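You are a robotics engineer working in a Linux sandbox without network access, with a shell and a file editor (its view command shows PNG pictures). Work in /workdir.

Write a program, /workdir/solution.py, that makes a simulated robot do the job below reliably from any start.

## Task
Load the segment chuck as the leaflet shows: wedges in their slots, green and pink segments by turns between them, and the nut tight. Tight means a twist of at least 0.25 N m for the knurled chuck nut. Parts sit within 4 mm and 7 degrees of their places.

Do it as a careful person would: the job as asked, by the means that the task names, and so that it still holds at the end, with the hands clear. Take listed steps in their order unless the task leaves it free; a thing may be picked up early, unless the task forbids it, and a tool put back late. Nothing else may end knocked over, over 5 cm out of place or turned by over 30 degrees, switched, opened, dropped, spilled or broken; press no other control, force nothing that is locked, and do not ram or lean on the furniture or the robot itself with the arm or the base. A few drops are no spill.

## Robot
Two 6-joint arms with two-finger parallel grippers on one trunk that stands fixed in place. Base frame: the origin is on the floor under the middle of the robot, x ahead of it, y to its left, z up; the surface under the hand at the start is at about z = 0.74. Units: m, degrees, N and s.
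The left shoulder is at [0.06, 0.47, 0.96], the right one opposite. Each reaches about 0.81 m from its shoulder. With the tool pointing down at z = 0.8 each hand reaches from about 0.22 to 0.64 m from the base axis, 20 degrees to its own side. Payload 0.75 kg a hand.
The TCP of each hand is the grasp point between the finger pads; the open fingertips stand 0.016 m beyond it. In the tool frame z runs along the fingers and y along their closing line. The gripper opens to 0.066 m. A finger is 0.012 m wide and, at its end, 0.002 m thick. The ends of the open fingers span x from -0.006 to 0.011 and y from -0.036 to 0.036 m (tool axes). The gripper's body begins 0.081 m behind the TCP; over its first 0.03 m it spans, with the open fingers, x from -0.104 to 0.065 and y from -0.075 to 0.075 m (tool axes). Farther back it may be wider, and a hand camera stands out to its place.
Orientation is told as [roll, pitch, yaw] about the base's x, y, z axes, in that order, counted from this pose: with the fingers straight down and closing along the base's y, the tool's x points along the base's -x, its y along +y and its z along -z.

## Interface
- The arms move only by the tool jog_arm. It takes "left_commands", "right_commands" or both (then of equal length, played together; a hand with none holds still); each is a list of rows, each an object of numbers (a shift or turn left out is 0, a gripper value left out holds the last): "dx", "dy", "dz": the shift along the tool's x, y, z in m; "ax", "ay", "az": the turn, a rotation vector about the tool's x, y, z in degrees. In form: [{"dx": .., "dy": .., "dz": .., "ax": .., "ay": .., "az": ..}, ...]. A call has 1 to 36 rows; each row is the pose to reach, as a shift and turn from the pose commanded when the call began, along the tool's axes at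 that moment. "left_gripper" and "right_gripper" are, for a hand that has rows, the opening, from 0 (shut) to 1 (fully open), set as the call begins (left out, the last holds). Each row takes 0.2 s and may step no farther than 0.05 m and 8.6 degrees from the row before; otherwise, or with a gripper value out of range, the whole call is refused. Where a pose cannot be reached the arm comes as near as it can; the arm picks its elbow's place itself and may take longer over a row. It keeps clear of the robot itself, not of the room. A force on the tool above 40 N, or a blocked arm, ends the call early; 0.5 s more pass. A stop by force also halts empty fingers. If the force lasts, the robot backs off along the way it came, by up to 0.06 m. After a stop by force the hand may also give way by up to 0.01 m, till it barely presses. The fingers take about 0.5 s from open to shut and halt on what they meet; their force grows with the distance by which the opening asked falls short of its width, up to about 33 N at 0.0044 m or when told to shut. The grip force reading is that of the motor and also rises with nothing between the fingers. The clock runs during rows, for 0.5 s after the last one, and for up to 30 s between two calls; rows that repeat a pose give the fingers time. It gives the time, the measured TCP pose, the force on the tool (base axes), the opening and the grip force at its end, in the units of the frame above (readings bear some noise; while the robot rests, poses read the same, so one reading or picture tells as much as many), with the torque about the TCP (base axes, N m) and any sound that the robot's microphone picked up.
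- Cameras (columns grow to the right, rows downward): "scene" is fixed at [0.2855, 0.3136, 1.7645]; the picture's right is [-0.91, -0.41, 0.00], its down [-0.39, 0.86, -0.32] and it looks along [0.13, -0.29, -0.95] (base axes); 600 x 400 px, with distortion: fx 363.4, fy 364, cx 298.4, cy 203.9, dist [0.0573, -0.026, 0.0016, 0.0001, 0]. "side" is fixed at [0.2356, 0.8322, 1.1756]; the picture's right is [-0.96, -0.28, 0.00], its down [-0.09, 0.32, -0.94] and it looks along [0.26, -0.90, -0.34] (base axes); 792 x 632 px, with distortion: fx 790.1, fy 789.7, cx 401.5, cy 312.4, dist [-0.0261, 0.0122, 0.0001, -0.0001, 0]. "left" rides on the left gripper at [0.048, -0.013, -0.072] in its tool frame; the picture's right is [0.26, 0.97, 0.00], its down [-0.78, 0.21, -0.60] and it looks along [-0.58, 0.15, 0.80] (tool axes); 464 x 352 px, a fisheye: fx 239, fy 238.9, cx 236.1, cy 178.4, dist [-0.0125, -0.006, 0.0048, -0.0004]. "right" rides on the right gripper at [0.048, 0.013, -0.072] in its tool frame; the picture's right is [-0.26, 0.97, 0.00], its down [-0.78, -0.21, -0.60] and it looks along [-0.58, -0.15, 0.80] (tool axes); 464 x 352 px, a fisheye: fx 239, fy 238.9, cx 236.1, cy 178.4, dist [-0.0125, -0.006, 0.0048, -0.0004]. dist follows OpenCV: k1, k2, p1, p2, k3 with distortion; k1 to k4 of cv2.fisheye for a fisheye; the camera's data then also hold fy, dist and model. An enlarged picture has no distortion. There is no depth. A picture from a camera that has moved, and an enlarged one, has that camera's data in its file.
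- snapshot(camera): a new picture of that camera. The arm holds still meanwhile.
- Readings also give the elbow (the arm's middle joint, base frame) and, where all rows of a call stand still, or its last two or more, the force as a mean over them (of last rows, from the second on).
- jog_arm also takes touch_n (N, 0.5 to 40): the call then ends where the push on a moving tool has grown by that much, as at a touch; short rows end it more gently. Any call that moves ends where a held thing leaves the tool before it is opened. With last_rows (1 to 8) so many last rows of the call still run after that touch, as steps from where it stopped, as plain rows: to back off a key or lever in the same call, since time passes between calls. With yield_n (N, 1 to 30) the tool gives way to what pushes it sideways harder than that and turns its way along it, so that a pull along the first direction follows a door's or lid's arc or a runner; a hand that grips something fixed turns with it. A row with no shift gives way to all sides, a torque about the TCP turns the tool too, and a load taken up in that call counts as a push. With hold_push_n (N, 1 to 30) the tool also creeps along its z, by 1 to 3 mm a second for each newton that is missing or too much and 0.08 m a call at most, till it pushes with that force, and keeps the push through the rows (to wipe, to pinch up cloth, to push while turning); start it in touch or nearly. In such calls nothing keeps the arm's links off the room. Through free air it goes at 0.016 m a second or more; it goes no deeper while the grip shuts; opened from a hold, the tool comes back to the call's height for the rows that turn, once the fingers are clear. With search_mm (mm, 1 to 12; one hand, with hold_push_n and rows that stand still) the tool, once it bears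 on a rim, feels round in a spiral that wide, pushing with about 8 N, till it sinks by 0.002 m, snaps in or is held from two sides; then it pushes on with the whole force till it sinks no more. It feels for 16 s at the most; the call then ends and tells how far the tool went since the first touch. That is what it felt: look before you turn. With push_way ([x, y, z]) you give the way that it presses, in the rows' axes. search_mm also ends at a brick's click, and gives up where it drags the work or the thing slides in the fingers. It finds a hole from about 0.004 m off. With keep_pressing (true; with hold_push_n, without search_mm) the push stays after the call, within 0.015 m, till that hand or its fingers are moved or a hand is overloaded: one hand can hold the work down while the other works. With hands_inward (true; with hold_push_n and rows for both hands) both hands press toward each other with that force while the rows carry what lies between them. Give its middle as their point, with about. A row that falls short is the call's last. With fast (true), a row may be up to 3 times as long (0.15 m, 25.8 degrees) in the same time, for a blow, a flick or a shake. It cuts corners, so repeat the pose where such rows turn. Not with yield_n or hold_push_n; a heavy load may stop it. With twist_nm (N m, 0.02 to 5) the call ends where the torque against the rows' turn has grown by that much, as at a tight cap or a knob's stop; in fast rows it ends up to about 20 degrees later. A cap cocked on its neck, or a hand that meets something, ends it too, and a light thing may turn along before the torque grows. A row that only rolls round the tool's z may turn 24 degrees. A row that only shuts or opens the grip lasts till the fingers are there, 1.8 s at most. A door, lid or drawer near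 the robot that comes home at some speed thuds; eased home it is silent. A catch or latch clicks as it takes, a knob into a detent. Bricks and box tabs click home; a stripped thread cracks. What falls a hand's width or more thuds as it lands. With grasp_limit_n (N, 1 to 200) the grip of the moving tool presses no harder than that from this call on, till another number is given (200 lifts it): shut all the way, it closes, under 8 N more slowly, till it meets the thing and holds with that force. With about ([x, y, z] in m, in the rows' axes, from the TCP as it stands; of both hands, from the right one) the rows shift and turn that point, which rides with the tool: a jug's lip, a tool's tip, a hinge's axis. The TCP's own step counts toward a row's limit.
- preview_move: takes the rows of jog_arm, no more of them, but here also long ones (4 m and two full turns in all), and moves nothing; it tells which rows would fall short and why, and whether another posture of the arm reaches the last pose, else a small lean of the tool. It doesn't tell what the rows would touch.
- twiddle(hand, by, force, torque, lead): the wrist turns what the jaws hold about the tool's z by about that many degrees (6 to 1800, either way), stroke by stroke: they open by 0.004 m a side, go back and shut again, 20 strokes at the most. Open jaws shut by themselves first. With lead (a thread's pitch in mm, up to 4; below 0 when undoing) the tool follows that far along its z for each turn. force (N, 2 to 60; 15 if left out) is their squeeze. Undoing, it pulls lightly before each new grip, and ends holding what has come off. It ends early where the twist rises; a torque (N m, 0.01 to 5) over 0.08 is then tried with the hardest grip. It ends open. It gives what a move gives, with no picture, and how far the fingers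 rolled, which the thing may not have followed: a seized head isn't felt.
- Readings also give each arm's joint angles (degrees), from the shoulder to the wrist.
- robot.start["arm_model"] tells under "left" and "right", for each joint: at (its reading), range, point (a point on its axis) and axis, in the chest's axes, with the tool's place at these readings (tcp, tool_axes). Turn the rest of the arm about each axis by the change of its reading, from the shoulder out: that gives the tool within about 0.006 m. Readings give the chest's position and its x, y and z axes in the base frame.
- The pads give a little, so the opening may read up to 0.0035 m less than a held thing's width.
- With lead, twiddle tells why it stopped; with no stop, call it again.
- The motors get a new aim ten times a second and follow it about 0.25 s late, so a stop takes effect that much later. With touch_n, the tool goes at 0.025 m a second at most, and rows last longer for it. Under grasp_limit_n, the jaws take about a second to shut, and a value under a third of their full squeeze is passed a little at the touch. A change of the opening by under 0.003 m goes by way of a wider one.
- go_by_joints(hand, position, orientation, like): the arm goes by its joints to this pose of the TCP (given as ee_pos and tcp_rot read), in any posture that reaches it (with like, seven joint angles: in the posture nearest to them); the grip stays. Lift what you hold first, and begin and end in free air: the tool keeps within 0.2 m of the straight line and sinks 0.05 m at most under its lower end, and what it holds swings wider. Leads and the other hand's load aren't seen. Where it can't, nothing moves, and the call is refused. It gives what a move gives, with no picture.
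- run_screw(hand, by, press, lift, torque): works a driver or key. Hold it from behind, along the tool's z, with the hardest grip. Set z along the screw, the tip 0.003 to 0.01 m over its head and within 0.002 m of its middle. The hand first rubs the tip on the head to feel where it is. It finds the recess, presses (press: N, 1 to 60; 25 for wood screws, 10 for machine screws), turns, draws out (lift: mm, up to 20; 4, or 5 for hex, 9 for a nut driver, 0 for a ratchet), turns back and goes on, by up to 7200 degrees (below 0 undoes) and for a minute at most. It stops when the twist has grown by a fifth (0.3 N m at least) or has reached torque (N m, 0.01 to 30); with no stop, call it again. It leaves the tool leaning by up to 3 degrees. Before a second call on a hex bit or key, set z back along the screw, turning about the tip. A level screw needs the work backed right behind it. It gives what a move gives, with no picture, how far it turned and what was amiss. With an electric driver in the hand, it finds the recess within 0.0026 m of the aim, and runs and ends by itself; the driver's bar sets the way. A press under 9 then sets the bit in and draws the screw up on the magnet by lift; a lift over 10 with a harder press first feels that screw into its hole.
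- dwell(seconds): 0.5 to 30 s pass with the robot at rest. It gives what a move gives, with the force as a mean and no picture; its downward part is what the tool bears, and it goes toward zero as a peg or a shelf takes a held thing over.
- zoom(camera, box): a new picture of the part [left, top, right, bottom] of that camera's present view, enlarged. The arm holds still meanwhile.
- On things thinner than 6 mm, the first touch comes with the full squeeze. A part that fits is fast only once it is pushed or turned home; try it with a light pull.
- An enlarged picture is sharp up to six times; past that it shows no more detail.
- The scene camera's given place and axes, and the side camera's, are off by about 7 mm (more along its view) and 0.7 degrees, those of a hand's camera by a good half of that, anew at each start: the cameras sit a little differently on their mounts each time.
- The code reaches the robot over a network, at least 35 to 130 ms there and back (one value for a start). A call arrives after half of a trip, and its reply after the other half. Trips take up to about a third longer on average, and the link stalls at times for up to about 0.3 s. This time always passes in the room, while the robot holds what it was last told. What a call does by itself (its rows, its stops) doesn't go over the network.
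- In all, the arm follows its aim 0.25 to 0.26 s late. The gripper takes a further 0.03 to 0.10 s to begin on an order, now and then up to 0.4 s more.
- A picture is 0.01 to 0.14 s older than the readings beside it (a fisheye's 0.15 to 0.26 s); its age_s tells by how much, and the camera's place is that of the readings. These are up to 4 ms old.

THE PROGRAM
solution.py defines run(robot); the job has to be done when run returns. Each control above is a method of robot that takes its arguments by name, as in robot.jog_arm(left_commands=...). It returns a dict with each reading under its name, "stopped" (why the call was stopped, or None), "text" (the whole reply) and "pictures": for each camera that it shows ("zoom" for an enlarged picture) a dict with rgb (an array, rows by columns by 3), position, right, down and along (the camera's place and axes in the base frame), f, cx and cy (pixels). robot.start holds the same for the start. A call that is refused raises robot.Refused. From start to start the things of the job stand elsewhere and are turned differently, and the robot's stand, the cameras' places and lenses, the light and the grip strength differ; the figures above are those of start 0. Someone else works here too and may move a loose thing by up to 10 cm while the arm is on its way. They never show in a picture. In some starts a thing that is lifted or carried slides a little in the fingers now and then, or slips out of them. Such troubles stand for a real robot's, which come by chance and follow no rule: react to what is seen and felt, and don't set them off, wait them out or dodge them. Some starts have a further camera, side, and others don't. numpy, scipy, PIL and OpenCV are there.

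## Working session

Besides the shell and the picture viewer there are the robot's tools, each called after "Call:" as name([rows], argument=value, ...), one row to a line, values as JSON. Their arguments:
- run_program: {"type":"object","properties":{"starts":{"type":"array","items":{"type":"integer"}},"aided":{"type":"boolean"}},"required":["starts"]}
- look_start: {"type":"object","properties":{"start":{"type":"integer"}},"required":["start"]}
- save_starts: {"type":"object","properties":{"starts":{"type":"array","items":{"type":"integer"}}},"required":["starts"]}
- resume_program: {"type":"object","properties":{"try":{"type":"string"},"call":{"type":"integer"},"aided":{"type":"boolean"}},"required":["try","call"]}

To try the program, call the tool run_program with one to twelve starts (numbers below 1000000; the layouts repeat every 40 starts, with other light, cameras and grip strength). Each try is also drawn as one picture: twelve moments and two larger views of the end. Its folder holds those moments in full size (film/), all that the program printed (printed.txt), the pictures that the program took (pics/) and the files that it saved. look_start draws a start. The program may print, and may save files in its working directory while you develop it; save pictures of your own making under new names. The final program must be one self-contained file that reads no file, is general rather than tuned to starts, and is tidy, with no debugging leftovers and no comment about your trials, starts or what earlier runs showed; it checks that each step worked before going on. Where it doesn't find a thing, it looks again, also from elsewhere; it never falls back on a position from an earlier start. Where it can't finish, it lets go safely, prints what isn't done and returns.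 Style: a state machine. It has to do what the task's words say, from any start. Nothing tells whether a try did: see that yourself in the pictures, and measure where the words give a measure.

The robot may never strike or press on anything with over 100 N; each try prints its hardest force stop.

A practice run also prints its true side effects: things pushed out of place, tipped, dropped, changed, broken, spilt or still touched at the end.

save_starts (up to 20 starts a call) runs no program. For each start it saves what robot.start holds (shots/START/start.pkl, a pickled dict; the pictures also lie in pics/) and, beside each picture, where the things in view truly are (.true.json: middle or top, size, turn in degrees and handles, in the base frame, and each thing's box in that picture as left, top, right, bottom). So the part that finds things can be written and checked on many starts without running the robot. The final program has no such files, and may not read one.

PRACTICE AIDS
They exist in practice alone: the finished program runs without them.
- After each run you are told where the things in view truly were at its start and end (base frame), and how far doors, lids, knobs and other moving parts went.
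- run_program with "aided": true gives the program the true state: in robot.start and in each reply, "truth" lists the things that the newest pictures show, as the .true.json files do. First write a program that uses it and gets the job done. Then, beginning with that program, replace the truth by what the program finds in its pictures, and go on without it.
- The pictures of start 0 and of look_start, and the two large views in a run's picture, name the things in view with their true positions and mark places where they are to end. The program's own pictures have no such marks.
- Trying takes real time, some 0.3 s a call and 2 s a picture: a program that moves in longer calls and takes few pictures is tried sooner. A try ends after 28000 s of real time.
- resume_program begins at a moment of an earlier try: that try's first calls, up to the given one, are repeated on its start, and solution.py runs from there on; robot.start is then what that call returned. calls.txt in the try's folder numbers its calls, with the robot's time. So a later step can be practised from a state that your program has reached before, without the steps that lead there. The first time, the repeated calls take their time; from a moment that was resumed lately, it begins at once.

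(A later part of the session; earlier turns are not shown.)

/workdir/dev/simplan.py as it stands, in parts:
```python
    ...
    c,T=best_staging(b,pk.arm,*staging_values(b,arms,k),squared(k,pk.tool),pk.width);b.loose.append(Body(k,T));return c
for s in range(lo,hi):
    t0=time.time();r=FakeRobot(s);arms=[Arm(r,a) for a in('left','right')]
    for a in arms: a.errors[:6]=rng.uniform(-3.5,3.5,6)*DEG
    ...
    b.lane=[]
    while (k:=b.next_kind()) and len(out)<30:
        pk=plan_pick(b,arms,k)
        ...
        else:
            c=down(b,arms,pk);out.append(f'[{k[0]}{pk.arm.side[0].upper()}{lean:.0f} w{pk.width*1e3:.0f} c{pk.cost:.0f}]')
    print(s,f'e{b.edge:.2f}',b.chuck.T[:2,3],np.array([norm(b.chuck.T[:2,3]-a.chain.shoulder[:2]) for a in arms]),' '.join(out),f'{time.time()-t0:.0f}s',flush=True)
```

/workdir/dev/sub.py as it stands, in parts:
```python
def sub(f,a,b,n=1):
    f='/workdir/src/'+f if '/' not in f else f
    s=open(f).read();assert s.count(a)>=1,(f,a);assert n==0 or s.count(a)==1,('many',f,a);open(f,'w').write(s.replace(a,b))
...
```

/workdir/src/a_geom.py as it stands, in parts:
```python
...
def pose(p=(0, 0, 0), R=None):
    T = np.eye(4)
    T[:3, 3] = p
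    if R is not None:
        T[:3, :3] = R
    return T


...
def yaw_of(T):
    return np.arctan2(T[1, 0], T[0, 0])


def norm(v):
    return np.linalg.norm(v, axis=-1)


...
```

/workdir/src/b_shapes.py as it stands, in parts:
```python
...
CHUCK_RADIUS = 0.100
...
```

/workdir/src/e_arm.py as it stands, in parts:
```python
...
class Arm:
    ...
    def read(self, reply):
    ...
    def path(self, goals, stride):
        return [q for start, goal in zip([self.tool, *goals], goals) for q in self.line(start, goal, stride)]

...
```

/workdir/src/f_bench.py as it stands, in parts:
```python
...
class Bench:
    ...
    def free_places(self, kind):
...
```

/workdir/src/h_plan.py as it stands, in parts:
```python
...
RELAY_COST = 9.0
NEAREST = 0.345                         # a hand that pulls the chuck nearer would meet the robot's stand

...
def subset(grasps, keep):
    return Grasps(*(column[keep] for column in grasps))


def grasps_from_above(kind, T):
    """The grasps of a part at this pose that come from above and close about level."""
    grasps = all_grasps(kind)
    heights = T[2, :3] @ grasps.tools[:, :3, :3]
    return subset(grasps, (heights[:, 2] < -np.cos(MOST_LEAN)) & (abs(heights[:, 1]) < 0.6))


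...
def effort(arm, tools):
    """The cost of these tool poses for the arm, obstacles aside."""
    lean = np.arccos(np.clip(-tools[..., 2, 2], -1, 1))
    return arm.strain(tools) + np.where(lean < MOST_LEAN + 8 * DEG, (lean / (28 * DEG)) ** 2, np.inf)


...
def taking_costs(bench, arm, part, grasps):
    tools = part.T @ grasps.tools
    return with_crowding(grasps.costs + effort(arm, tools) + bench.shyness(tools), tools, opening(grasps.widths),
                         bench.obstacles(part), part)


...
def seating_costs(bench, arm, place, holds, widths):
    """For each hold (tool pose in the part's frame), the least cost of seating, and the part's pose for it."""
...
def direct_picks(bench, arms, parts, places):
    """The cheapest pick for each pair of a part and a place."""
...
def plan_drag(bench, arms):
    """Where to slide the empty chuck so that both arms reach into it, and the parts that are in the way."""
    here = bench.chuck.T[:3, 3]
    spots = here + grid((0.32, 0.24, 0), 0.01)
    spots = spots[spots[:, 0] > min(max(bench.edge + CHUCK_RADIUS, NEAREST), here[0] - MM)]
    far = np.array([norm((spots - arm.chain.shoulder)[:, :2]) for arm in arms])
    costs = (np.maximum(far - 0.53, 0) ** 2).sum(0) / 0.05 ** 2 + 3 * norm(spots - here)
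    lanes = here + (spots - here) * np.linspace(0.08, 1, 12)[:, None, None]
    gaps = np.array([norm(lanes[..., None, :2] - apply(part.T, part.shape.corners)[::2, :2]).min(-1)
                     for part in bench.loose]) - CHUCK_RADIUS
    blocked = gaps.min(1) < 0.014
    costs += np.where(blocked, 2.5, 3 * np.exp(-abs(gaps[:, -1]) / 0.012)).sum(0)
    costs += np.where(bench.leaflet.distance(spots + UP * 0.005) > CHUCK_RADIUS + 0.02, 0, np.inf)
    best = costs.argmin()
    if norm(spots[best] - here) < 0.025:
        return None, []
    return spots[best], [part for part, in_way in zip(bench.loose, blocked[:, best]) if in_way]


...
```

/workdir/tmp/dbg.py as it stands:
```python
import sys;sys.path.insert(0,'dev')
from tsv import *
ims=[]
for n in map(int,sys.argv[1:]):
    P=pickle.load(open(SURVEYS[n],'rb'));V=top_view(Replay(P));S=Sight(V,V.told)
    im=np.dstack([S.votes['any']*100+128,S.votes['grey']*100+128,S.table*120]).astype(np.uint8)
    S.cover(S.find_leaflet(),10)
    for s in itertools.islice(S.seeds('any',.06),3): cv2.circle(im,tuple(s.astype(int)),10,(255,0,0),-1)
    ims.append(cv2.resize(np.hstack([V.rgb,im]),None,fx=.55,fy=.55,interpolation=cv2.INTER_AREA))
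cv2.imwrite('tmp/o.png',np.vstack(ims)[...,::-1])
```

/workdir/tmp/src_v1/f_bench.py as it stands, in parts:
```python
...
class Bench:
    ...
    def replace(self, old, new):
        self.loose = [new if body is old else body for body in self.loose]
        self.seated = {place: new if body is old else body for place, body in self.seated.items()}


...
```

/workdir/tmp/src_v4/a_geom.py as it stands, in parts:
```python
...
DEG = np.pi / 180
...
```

```bash
cd /workdir && cat dev/sub.py && python3 - <<'EOF'
import sys;sys.path.insert(0,'dev')
from sub import *
sub('h_plan',"""    costs = (np.maximum(far - 0.53, 0) ** 2).sum(0) / 0.05 ** 2 + 3 * norm(spots - here)
""","""    costs = (np.maximum(far - 0.53, 0) ** 2).sum(0) / 0.05 ** 2 + 3 * norm(spots - here)
    costs += (np.maximum(far.min(0) - UPRIGHT_REACH, 0) / 0.01) ** 2
""")
sub('h_plan',"""NEAREST = 0.345 ""","""UPRIGHT_REACH = 0.545                   # within this of its shoulder a hand can stand upright over the nut
NEAREST = 0.345 """)
EOF
sed -i 's/^for s in range(lo,hi):/for s in (range(lo,hi) if len(sys.argv)==3 else map(int,sys.argv[1:])):/' dev/simplan.py
cd dev; export OMP_NUM_THREADS=1; (timeout 560 python3 simplan.py 3 10 18 23 26 > ../tmp/sp_a.txt 2>&1 &) ; timeout 560 python3 simplan.py 31 34 36 39 0 16 > ../tmp/sp_b.txt 2>&1; sleep 5; cat ../tmp/sp_a.txt ../tmp/sp_b.txt
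```

```text
def sub(f,a,b,n=1):
    f='/workdir/src/'+f if '/' not in f else f
    s=open(f).read();assert s.count(a)>=1,(f,a);assert n==0 or s.count(a)==1,('many',f,a);open(f,'w').write(s.replace(a,b))
def between(f,a,b,new):
    f='/workdir/src/'+f if '/' not in f else f
    s=open(f).read();i=s.index(a);j=s.index(b,i) if b else len(s);open(f,'w').write(s[:i]+new+s[j:])
3 e0.31 [0.42 0.  ] [0.59 0.59] <pink 10> Dr24,8,13cm wR8 wR0 wR32 wR32 wR8 wR24 gL16 gL24 [gL49 w38 c38] gR16 pL0 pL32 pL32 pL16 cR16 [nR0 w42 c66] [nR0 w42 c66] [nR0 w42 c66] [nR0 w42 c66] [nR0 w42 c66] [nR0 w42 c66] [nR0 w42 c66] [nR0 w42 c66] [nR0 w42 c66] [nR0 w42 c66] [nR0 w42 c66] [nR0 w42 c66] [nR0 w42 c66] 18s
10 e0.28 [ 0.39 -0.04] [0.61 0.54] <collar 10> Dl40,9,13cm wR0 wR0 wR8 wR16 wR32 wR24 gL32 gL40 [gL48 w64 c36] gR16 pL0 pL32 pL32 pL24 cR0 nR0 10s
18 e0.31 [0.41 0.01] [0.59 0.59] Dr16,5,8cm wR8 wR8 wR8 wR32 wR24 [wR37 w34 c40] wR24 gL16 gL0 [gL40 w26 c24] gR16 pL0 pL24 pL24 pL16 cR16 [nR0 w42 c66] [nR8 w42 c66] [nR8 w42 c66] [nR8 w42 c66] [nR8 w42 c66] [nR8 w42 c66] [nR8 w42 c66] [nR8 w42 c66] [nR8 w42 c66] [nR8 w42 c66] [nR8 w42 c66] [nR8 w42 c66] [nR8 w42 c66] 20s
23 e0.30 [ 0.41 -0.01] [0.59 0.57] Dl40,7,15cm wR0 wR0 wR0 wR24 wR32 wR24 gL8 gL40 [gL40 w64 c29] gL32 pL16 pL16 [pL0 w26 c27] pL32 pL16 cR40 nR0 9s
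26 e0.29 [ 0.39 -0.06] [0.63 0.53] <wedge 10> Dr8,7,16cm wR0 wR8 wR8 wR8 wR8 wR16 gL8 gL24 [gL16 w64 c28] gR24 pL16 pL24 [pL31 w38 c29] pR24 pL24 cL24 nR0 9s
31 e0.29 [ 0.39 -0.  ] [0.58 0.57] Dr24,7,7cm wR0 wR0 wR0 wR24 wR16 wR32 gL24 gL24 gL16 pL8 pL8 pL32 pL16 cR16 nR0 9s
34 e0.28 [ 0.38 -0.04] [0.6  0.54] <pink 11> Dr8,7,17cm Dl16,4,3cm wR0 wR0 wR0 wR16 wR16 wR16 gL32 [gL40 w26 c25] gL16 [gL56 w38 c39] gR8 pL8 pL24 [pL24 w26 c23] [pL0 w26 c20] [pL0 w26 c20] [pL0 w26 c20] [pL0 w26 c20] [pL0 w26 c20] [pL0 w26 c20] [pL0 w26 c20] [pL0 w26 c20] [pL0 w26 c20] [pL0 w26 c20] [pL0 w26 c20] [pL0 w26 c20] [pL0 w26 c20] 34s
36 e0.31 [0.42 0.01] [0.58 0.6 ] Dl24,7,14cm wR8 wR8 wR8 wR32 wR32 [wR32 w51 c28] wR32 gL16 gL0 [gL13 w38 c32] gL32 pL0 pL16 pL40 pL16 cL16 [nR0 w42 c66] [nR8 w42 c66] [nR8 w42 c66] [nR8 w42 c66] [nR8 w42 c66] [nR8 w42 c66] [nR8 w42 c66] [nR8 w42 c66] [nR8 w42 c66] [nR8 w42 c66] [nR8 w42 c66] [nR8 w42 c66] [nR8 w42 c66] 17s
39 e0.30 [ 0.4 -0. ] [0.58 0.58] <plate 11> Dl32,7,18cm wR0 wR8 wR0 wR32 wR24 [wR32 w51 c24] wR24 gL16 gL16 gL40 pL8 pL16 [pL32 w26 c21] pR16 pL16 cR16 nR0 9s
0 e0.26 [ 0.36 -0.  ] [0.56 0.56] <pink 10> Dl24,8,17cm wR0 wR0 wR0 wR16 wR24 wR24 gL8 gL24 [gL16 w64 c25] gL24 pL8 pL16 pL24 pL16 cR16 nR0 9s
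16 e0.26 [0.37 0.01] [0.55 0.57] Dr8,3,4cm wR16 wR0 wR24 wR24 wR24 wR24 gL8 gL16 gL32 pL0 pL8 pL24 pL8 cR16 nR0 7sTraceback (most recent call last):
  File "<stdin>", line 3, in <module>
  File "/workdir/dev/sub.py", line 3, in sub
    s=open(f).read();assert s.count(a)>=1,(f,a);assert n==0 or s.count(a)==1,('many',f,a);open(f,'w').write(s.replace(a,b))
      ~~~~^^^
FileNotFoundError: [Errno 2] No such file or directory: '/workdir/src/h_plan'
```

```bash
cd /workdir && python3 - <<'EOF'
import sys;sys.path.insert(0,'dev')
from sub import *
sub('h_plan.py',"""    costs = (np.maximum(far - 0.53, 0) ** 2).sum(0) / 0.05 ** 2 + 3 * norm(spots - here)
""","""    costs = (np.maximum(far - 0.53, 0) ** 2).sum(0) / 0.05 ** 2 + 3 * norm(spots - here)
    costs += (np.maximum(far.min(0) - UPRIGHT_REACH, 0) / 0.01) ** 2
""")
sub('h_plan.py',"""NEAREST = 0.345 ""","""UPRIGHT_REACH = 0.545                   # within this of its shoulder a hand can stand upright over the nut
NEAREST = 0.345 """)
s=open('dev/simplan.py').read()
s=s.replace("""c{pk.cost:.0f}]')""","""c{pk.cost:.0f}]')
            if os.environ.get('V'): print(k,pk.part.T[:2,3],'->',b.loose[-1].T[:2,3],yaw_of(b.loose[-1].T)/DEG,c,'leaflet',b.leaflet.T[:2,3],b.free_places(k))""")
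s=s.replace("    t0=time.time();r=","    rng=np.random.default_rng(s+int(os.environ.get('SEED',0))*100);t0=time.time();r=")
open('dev/simplan.py','w').write(s)
EOF
cd dev; export OMP_NUM_THREADS=1; (for S in 0 1; do SEED=$S timeout 560 python3 simplan.py 3 10 18 23 26 34; done > ../tmp/sp_a.txt 2>&1 &) ; for S in 0 1 2; do SEED=$S timeout 560 python3 simplan.py 31 34 36 39; done > ../tmp/sp_b.txt 2>&1; sleep 15; cat ../tmp/sp_a.txt ../tmp/sp_b.txt
```

```text
3 e0.31 [ 0.42 -0.06] [0.64 0.55] <pink 10> Dr16,6,10cm wR0 wR0 wR0 wR8 wR24 wR24 gL40 gL24 [gL40 w38 c35] gR40 pL16 pL24 [pL24 w26 c21] pR32 pL24 cR8 nR0 11s
10 e0.28 [ 0.39 -0.04] [0.61 0.54] <collar 10> Dl40,8,13cm wR0 wR0 wR8 wR16 wR24 wR32 gL32 gL40 [gL48 w64 c35] gR16 pL0 pL32 pL32 pL24 cR0 nR0 9s
18 e0.31 [0.41 0.06] [0.55 0.63] Dl8,3,9cm wR8 wR16 wR40 wR40 [wR16 w51 c21] wL32 [wR37 w34 c35] wL32 gL8 gL32 gL8 pL8 pL8 pL24 pL8 cR24 [nR0 w42 c66] [nR8 w42 c66] [nR8 w42 c66] [nR8 w42 c66] [nR8 w42 c66] [nR8 w42 c66] [nR8 w42 c66] [nR8 w42 c66] [nR8 w42 c66] [nR8 w42 c66] [nR8 w42 c66] [nR8 w42 c66] [nR8 w42 c66] 16s
23 e0.30 [ 0.41 -0.04] [0.62 0.55] Dr16,6,14cm wR0 wR0 wR8 wR16 wR24 wR32 gL8 gL32 [gL48 w64 c33] gR8 pL0 pL40 pL32 pL24 cR40 nR0 6s
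26 e0.29 [ 0.39 -0.06] [0.63 0.53] <wedge 10> Dr8,7,16cm wR0 wR8 wR8 wR8 wR8 wR16 gL8 gL24 [gL16 w64 c28] gR24 pL16 pL24 [pL31 w38 c30] pR24 pL24 cL24 nR0 8s
34 e0.28 [ 0.38 -0.04] [0.6  0.54] <pink 11> Dr8,7,17cm Dl16,4,3cm wR0 wR0 wR0 wR16 wR16 wR16 gL40 [gL32 w64 c26] gL24 [gL56 w38 c32] gR0 pL8 pL16 [pL16 w26 c24] pL32 pL16 cR0 nR0 13s
3 e0.31 [ 0.42 -0.06] [0.64 0.55] <pink 10> Dr16,6,10cm wR0 wR0 wR0 wR8 wR24 wR16 gL40 gL24 [gL40 w38 c34] gR32 pL16 pL24 [pL24 w26 c21] pR32 pL24 cR8 nR0 12s
10 e0.28 [ 0.39 -0.04] [0.61 0.54] <collar 10> Dl40,8,13cm wR0 wR0 wR8 wR16 wR24 wR32 gL32 gL40 [gL48 w64 c33] gR16 pL0 pL32 pL32 pL24 cR0 nR0 11s
18 e0.31 [0.41 0.06] [0.55 0.63] Dl8,3,9cm wR8 wR16 wR40 wR40 [wR16 w51 c21] wL32 [wR37 w34 c32] wL32 gL8 gL32 gL8 pL8 pL8 pL24 pL8 cR24 [nR0 w42 c66] [nR8 w42 c66] [nR8 w42 c66] [nR8 w42 c66] [nR8 w42 c66] [nR8 w42 c66] [nR8 w42 c66] [nR8 w42 c66] [nR8 w42 c66] [nR8 w42 c66] [nR8 w42 c66] [nR8 w42 c66] [nR8 w42 c66] 19s
23 e0.30 [ 0.41 -0.04] [0.62 0.55] Dr16,6,14cm wR0 wR0 wR8 wR16 wR24 wR32 gL8 gL40 [gL48 w64 c37] gR8 pL0 pL32 pL40 pL24 cR40 nR0 8s
26 e0.29 [ 0.39 -0.06] [0.63 0.53] <wedge 10> Dr8,7,16cm wR0 wR8 wR0 wR8 wR8 wR16 gL8 gL24 [gL16 w64 c28] gR24 pL16 pL24 [pL31 w38 c29] pR24 pL24 cL24 nR0 11s
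34 e0.28 [ 0.38 -0.04] [0.6  0.54] <pink 11> Dr8,7,17cm Dl16,4,3cm wR0 wR0 wR0 wR16 wR16 wR16 gL40 [gL32 w64 c26] gL24 [gL56 w38 c34] gR0 pL8 pL16 [pL24 w26 c24] pL32 pL16 cR0 nR0 14s
31 e0.29 [ 0.39 -0.03] [0.6  0.55] Dr16,3,8cm wR0 wR0 wR0 wR16 wR16 wR32 gL8 gL16 [gL13 w38 c35] gL40 pL0 pL24 pL40 pL16 cR8 nR0 8s
34 e0.28 [ 0.38 -0.04] [0.6  0.54] <pink 11> Dr8,7,17cm Dl16,4,3cm wR0 wR0 wR0 wR16 wR16 wR16 gL40 [gL32 w64 c26] gL24 [gL56 w38 c32] gR0 pL8 pL16 [pL16 w26 c24] pL32 pL16 cR0 nR0 12s
36 e0.31 [0.42 0.05] [0.55 0.63] <collar 10> Dl16,5,14cm wR8 wR16 wR24 wR40 [wR16 w22 c20] wL32 [wR24 w51 c30] wL24 gL16 gL24 gL16 pL8 pL8 pL24 pL8 cL8 [nR0 w42 c65] [nR8 w42 c66] [nR8 w42 c66] [nR8 w42 c66] [nR8 w42 c66] [nR8 w42 c66] [nR8 w42 c66] [nR8 w42 c66] [nR8 w42 c66] [nR8 w42 c66] [nR8 w42 c66] [nR8 w42 c66] 17s
39 e0.30 [ 0.4  -0.04] [0.62 0.55] <plate 11> Dr32,6,18cm wR0 wR0 wR0 wR16 wR16 [wR32 w51 c22] wR16 gL8 gL24 [gL24 w26 c20] gR24 pL8 pL24 [pL16 w26 c19] pR24 pL24 cR8 nR0 10s
31 e0.29 [ 0.39 -0.03] [0.6  0.55] Dr8,3,8cm wR0 wR0 wR0 wR16 wR16 wR32 gL8 gL16 [gL13 w38 c34] gL40 pL0 pL24 pL40 pL16 cR0 nR0 9s
34 e0.28 [ 0.38 -0.04] [0.6  0.54] <pink 11> Dr8,7,17cm Dl16,4,3cm wR0 wR0 wR0 wR16 wR16 wR16 gL40 [gL32 w64 c26] gL24 [gL56 w38 c34] gR0 pL8 pL16 [pL24 w26 c24] pL32 pL16 cR0 nR0 13s
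36 e0.31 [0.42 0.05] [0.55 0.63] <collar 10> Dl16,5,14cm wR8 wR24 wR40 wR24 [wR16 w22 c20] wL32 [wR32 w51 c33] [wR0 w22 c22] wL24 gL16 gL24 gL16 pL8 pL8 pL24 pL8 cL8 [nR0 w42 c65] [nR8 w42 c66] [nR8 w42 c66] [nR8 w42 c66] [nR8 w42 c66] [nR8 w42 c66] [nR8 w42 c66] [nR8 w42 c66] [nR8 w42 c66] [nR8 w42 c66] [nR8 w42 c66] 20s
39 e0.30 [ 0.4  -0.04] [0.62 0.55] <plate 11> Dr32,6,18cm wR0 wR0 wR0 wR16 wR16 [wR32 w51 c22] wR16 gL8 gL24 [gL24 w26 c20] gR24 pL8 pL24 [pL16 w26 c19] pR24 pL24 cR8 nR0 11s
31 e0.29 [ 0.39 -0.03] [0.6  0.55] Dr16,3,8cm wR0 wR0 wR0 wR16 wR16 wR32 gL8 gL16 [gL13 w38 c34] gL40 pL0 pL24 pL40 pL16 cR8 nR0 10s
34 e0.28 [ 0.38 -0.04] [0.6  0.54] <pink 11> Dr8,7,17cm Dl16,4,3cm wR0 wR0 wR0 wR16 wR16 wR24 gL40 [gL32 w64 c26] gL24 [gL56 w38 c35] gR0 pL8 pL16 [pL24 w26 c25] pL32 pL16 cR8 nR0 14s
36 e0.31 [0.42 0.05] [0.55 0.63] <collar 10> Dl16,5,14cm wR8 wR24 wR24 wR40 [wR16 w22 c20] wL32 [wR32 w51 c30] wL24 gL16 gL24 gL16 pL8 pL8 pL24 pL8 cL8 [nR0 w42 c65] [nR8 w42 c66] [nR8 w42 c66] [nR8 w42 c66] [nR8 w42 c66] [nR8 w42 c66] [nR8 w42 c66] [nR8 w42 c66] [nR8 w42 c66] [nR8 w42 c66] [nR8 w42 c66] [nR8 w42 c66] 19s
39 e0.30 [ 0.4  -0.04] [0.62 0.55] <plate 11> Dr32,6,18cm wR0 wR0 wR0 wR16 wR16 [wR40 w51 c23] wR16 gL8 gL24 [gL24 w26 c21] gR24 pL8 pL24 [pL16 w26 c19] pR24 pL24 cR8 nR0 11s
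```

```bash
cd /workdir && python3 - <<'EOF'
import sys;sys.path.insert(0,'dev')
from sub import *
sub('h_plan.py',"""    costs += (np.maximum(far.min(0) - UPRIGHT_REACH, 0) / 0.01) ** 2
""","""    costs += (np.maximum(bench.edge + CHUCK_RADIUS - spots[:, 0], 0) / 0.018) ** 2
    for nut in (part for part in bench.loose if part.kind == "nut"):
        nearer = np.argmin([norm(nut.middle - arm.chain.shoulder) for arm in arms])
        costs += (np.maximum(far[nearer] - UPRIGHT_REACH, 0) / 0.015) ** 2
""")
sub('h_plan.py',"bench.edge + CHUCK_RADIUS, NEAREST)","bench.edge + CHUCK_RADIUS - 0.022, NEAREST)")
EOF
cd dev; export OMP_NUM_THREADS=1; (for S in 0 1; do SEED=$S timeout 560 python3 simplan.py 3 10 18 23 26 34; done > ../tmp/sp_a.txt 2>&1 &) ; for S in 0 1 2; do SEED=$S timeout 560 python3 simplan.py 31 34 36 39; done > ../tmp/sp_b.txt 2>&1; sleep 15; cat ../tmp/sp_a.txt ../tmp/sp_b.txt
```

```text
3 e0.31 [ 0.4  -0.04] [0.61 0.55] <pink 10> Dr16,7,13cm wR0 wR0 wR0 wR8 wR24 wR24 gL16 gL24 [gL40 w38 c35] gR32 pL0 pL32 pL40 pL24 cR8 nR0 9s
10 e0.28 [ 0.38 -0.04] [0.6  0.53] <collar 10> Dl40,9,14cm wR0 wR0 wR8 wR16 wR24 wR32 gL32 gL40 [gL48 w64 c34] gR16 pL0 pL32 pL32 pL16 cR0 nR0 9s
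18 e0.31 [ 0.4  -0.03] [0.6  0.56] Dr16,3,11cm wR0 wR0 wR8 wR32 wR16 [wR37 w34 c31] wR16 gL16 gL0 [gL48 w26 c25] gR8 pL0 pL24 pL32 pL16 cR8 nR0 8s
23 e0.30 [ 0.4  -0.03] [0.6  0.55] Dr16,7,15cm wR0 wR0 wR8 wR16 wR24 wR32 gL8 gL40 [gL40 w64 c29] gL32 pL16 pL16 [pL0 w26 c23] pL32 pL16 cR40 nR0 8s
26 e0.29 [ 0.38 -0.06] [0.62 0.52] <wedge 10> Dr16,9,17cm wR0 wR8 wR8 wR8 wR8 wR16 gL8 gL24 [gL16 w64 c28] gR24 pL16 pL24 [pL31 w38 c30] pR32 pL24 cL24 nR0 9s
34 e0.28 [ 0.36 -0.01] [0.57 0.55] <pink 11> Dr8,9,19cm Dl8,3,4cm wR0 wR0 wR0 wR16 wR16 wR16 gL40 gL24 [gL44 w38 c30] gL16 pL0 pL24 pL32 pL16 cR8 nR0 12s
3 e0.31 [ 0.4  -0.04] [0.61 0.55] <pink 10> Dr16,7,13cm wR0 wR0 wR0 wR8 wR24 wR16 gL16 gL24 [gL40 w38 c34] gR32 pL0 pL32 pL40 pL24 cR8 nR0 10s
10 e0.28 [ 0.38 -0.04] [0.6  0.53] <collar 10> Dl40,9,14cm wR0 wR0 wR8 wR16 wR24 wR32 gL32 gL40 [gL48 w64 c33] gR16 pL0 pL32 pL32 pL16 cR0 nR0 9s
18 e0.31 [ 0.4  -0.03] [0.6  0.56] Dr16,3,11cm wR0 wR0 wR8 wR32 wR16 [wR37 w34 c30] wR16 gL16 gL0 [gL48 w26 c25] gR8 pL0 pL24 pL32 pL16 cR8 nR0 8s
23 e0.30 [ 0.4  -0.03] [0.6  0.55] Dr16,7,15cm wR0 wR0 wR8 wR16 wR24 wR24 gL8 gL40 [gL40 w64 c30] gL32 pL16 pL16 [pL0 w26 c23] pL32 pL24 cR40 nR0 8s
26 e0.29 [ 0.38 -0.06] [0.62 0.52] <wedge 10> Dr16,9,17cm wR0 wR8 wR0 wR8 wR8 wR16 gL8 gL24 [gL16 w64 c28] gR24 pL16 pL24 [pL31 w38 c29] pR32 pL24 cL24 nR0 10s
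34 e0.28 [ 0.36 -0.01] [0.57 0.55] <pink 11> Dr8,9,19cm Dl8,3,4cm wR0 wR0 wR0 wR16 wR16 wR16 gL40 [gL32 w64 c25] gL16 [gL49 w38 c31] gR0 pL8 pL16 [pR32 w26 c18] pR8 pL16 cR8 nR0 17s
31 e0.29 [ 0.38 -0.02] [0.59 0.55] Dr16,5,8cm wR0 wR0 wR0 wR16 wR16 wR32 gL8 gL16 [gL13 w38 c34] gL32 pL0 pL24 pL32 pL16 cR8 nR0 9s
34 e0.28 [ 0.36 -0.01] [0.57 0.55] <pink 11> Dr8,9,19cm Dl8,3,4cm wR0 wR0 wR0 wR16 wR16 wR16 gL40 gL24 [gL44 w38 c30] gL16 pL0 pL24 pL32 pL16 cR8 nR0 11s
36 e0.31 [ 0.4  -0.03] [0.6  0.56] <wedge 10> Dr32,6,17cm wR0 wR0 wR8 wR16 wR16 wR40 gL0 gL24 [gL13 w38 c30] gL32 pL0 pL24 [pL8 w26 c21] [pL0 w26 c21] [pL0 w26 c21] [pL0 w26 c21] [pL0 w26 c21] [pL0 w26 c21] [pL0 w26 c21] [pL0 w26 c21] [pL0 w26 c21] [pL0 w26 c21] [pL0 w26 c21] [pL0 w26 c21] [pL0 w26 c21] [pL0 w26 c21] [pL0 w26 c21] [pL0 w26 c21] 25s
39 e0.30 [ 0.39 -0.03] [0.6  0.55] <plate 11> Dr32,7,19cm wR0 wR0 wR0 wR16 wR16 [wR32 w51 c22] wR16 gL8 gL24 [gL24 w26 c21] gR32 pL8 pL24 [pL16 w26 c20] pR32 pL16 cR8 nR0 10s
31 e0.29 [ 0.38 -0.02] [0.59 0.55] Dr16,5,8cm wR0 wR0 wR0 wR16 wR16 wR32 gL24 gL32 gL16 pL8 pL16 pL32 pL16 cR8 nR0 8s
34 e0.28 [ 0.36 -0.01] [0.57 0.55] <pink 11> Dr8,9,19cm Dl8,3,4cm wR0 wR0 wR0 wR16 wR16 wR16 gL40 [gL32 w64 c25] gL16 [gL49 w38 c31] gR0 pL8 pL16 [pR32 w26 c18] pR8 pL16 cR8 nR0 15s
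36 e0.31 [ 0.4  -0.03] [0.6  0.56] <wedge 10> Dr32,7,17cm wR0 wR0 wR8 wR16 wR16 [wR32 w51 c22] wR16 gL0 gL24 [gL13 w38 c32] gL32 pL0 pL24 [pL8 w26 c23] pL32 pL16 cL16 nR0 10s
39 e0.30 [ 0.39 -0.03] [0.6  0.55] <plate 11> Dr32,7,19cm wR0 wR0 wR0 wR16 wR16 [wR32 w51 c22] wR16 gL8 gL24 [gL24 w26 c21] gR32 pL8 pL24 [pL16 w26 c20] pR32 pL16 cR8 nR0 10s
31 e0.29 [ 0.38 -0.02] [0.59 0.55] Dr16,5,8cm wR0 wR0 wR0 wR16 wR16 wR32 gL24 gL32 gL16 pL8 pL16 [pL0 w26 c18] pR32 pL16 cR8 nR0 8s
34 e0.28 [ 0.36 -0.01] [0.57 0.55] <pink 11> Dr8,9,19cm Dl8,3,4cm wR0 wR0 wR0 wR16 wR16 wR24 gL40 [gL32 w64 c25] gL16 [gL49 w38 c32] gR0 pL8 pL16 [pR32 w26 c19] pR8 pL16 cR8 nR0 16s
36 e0.31 [ 0.4  -0.03] [0.6  0.56] <wedge 10> Dr32,6,17cm wR0 wR0 wR8 wR16 wR16 wR40 gL0 gL24 [gL13 w38 c30] gL32 pL8 pL24 [pL8 w26 c22] pL32 pL16 cL16 nR0 11s
39 e0.30 [ 0.39 -0.03] [0.6  0.55] <plate 11> Dr32,7,19cm wR0 wR0 wR0 wR16 wR16 [wR40 w51 c23] wR16 gL8 gL24 [gL24 w26 c22] gR32 pL8 pL24 [pL24 w26 c21] pR32 pL16 cR8 nR0 10s
```

```bash
cd /workdir/dev && export OMP_NUM_THREADS=1; V=1 SEED=0 python3 simplan.py 36 37 | head -6; cat >> /tmp/dbg.py <<'EOF'
EOF
python3 - <<'EOF'
import sys;sys.argv=['x','36','37']
s=open('simplan.py').read().replace('len(out)<30','len(out)<16')
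exec(s)
parts=[p for p in b.loose if p.kind=='pink'];pl=b.free_places('pink');print(pl)
pk=direct_picks(b,arms,parts,pl);print({k:(v.cost,v.arm.side) for k,v in pk.items()})
up=grasps_from_above('pink',pose())
for a in arms:
    sc=seating_costs(b,a,pl[0],up.tools,up.widths)[0];i=np.argsort(sc)[:8];print(a.side,sc[i],up.costs[i],np.arccos(-up.tools[i,2,2])/DEG,taking_costs(b,a,parts[0],subset(up,i)),effort(a,parts[0].T@up.tools[i]))
EOF
```

```text
green [0.61 0.2 ] -> [0.48 0.12] -40.000000000000014 12.359231859346226 leaflet [0.72 0.  ] [('pocket', 2)]
pink [0.52 0.19] -> [0.48 0.12] -40.000000000000014 11.278576745731018 leaflet [0.72 0.  ] [('pocket', 1)]
pink [0.48 0.12] -> [0.48 0.12] -40.000000000000014 11.183432670609735 leaflet [0.72 0.  ] [('pocket', 1)]
pink [0.48 0.12] -> [0.48 0.12] -40.000000000000014 11.183432670609735 leaflet [0.72 0.  ] [('pocket', 1)]
pink [0.48 0.12] -> [0.48 0.12] -40.000000000000014 11.183432670609735 leaflet [0.72 0.  ] [('pocket', 1)]
pink [0.48 0.12] -> [0.48 0.12] -40.000000000000014 11.183432670609735 leaflet [0.72 0.  ] [('pocket', 1)]
36 e0.31 [ 0.4  -0.03] [0.6  0.56] <wedge 10> Dr32,6,17cm wR0 wR0 wR8 wR16 wR16 wR40 gL0 gL24 [gL13 w38 c30] gL32 pL0 pL24 [pL8 w26 c21] [pL0 w26 c21] 10s
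[('pocket', 1)]
{(0, 0): (np.float64(21.30102604827102), 'left')}
left [8.88  inf  inf  inf  inf  inf  inf  inf] [9. 0. 0. 0. 0. 0. 0. 0.] [32.  0.  8.  0. 16. 16. 24.  8.] [12.42  0.95  1.05  0.95  1.33  1.32  1.84  1.04] [3.39 0.93 1.03 0.93 1.31 1.3  1.8  1.02]
right [0.92 0.93 0.93 0.94 0.94 0.96 0.96 0.97] [0.  1.  0.6 0.6 0.  1.  1.  1. ] [8. 8. 8. 8. 8. 8. 0. 0.] [inf inf inf inf inf inf inf inf] [inf inf inf inf inf inf inf inf]
```

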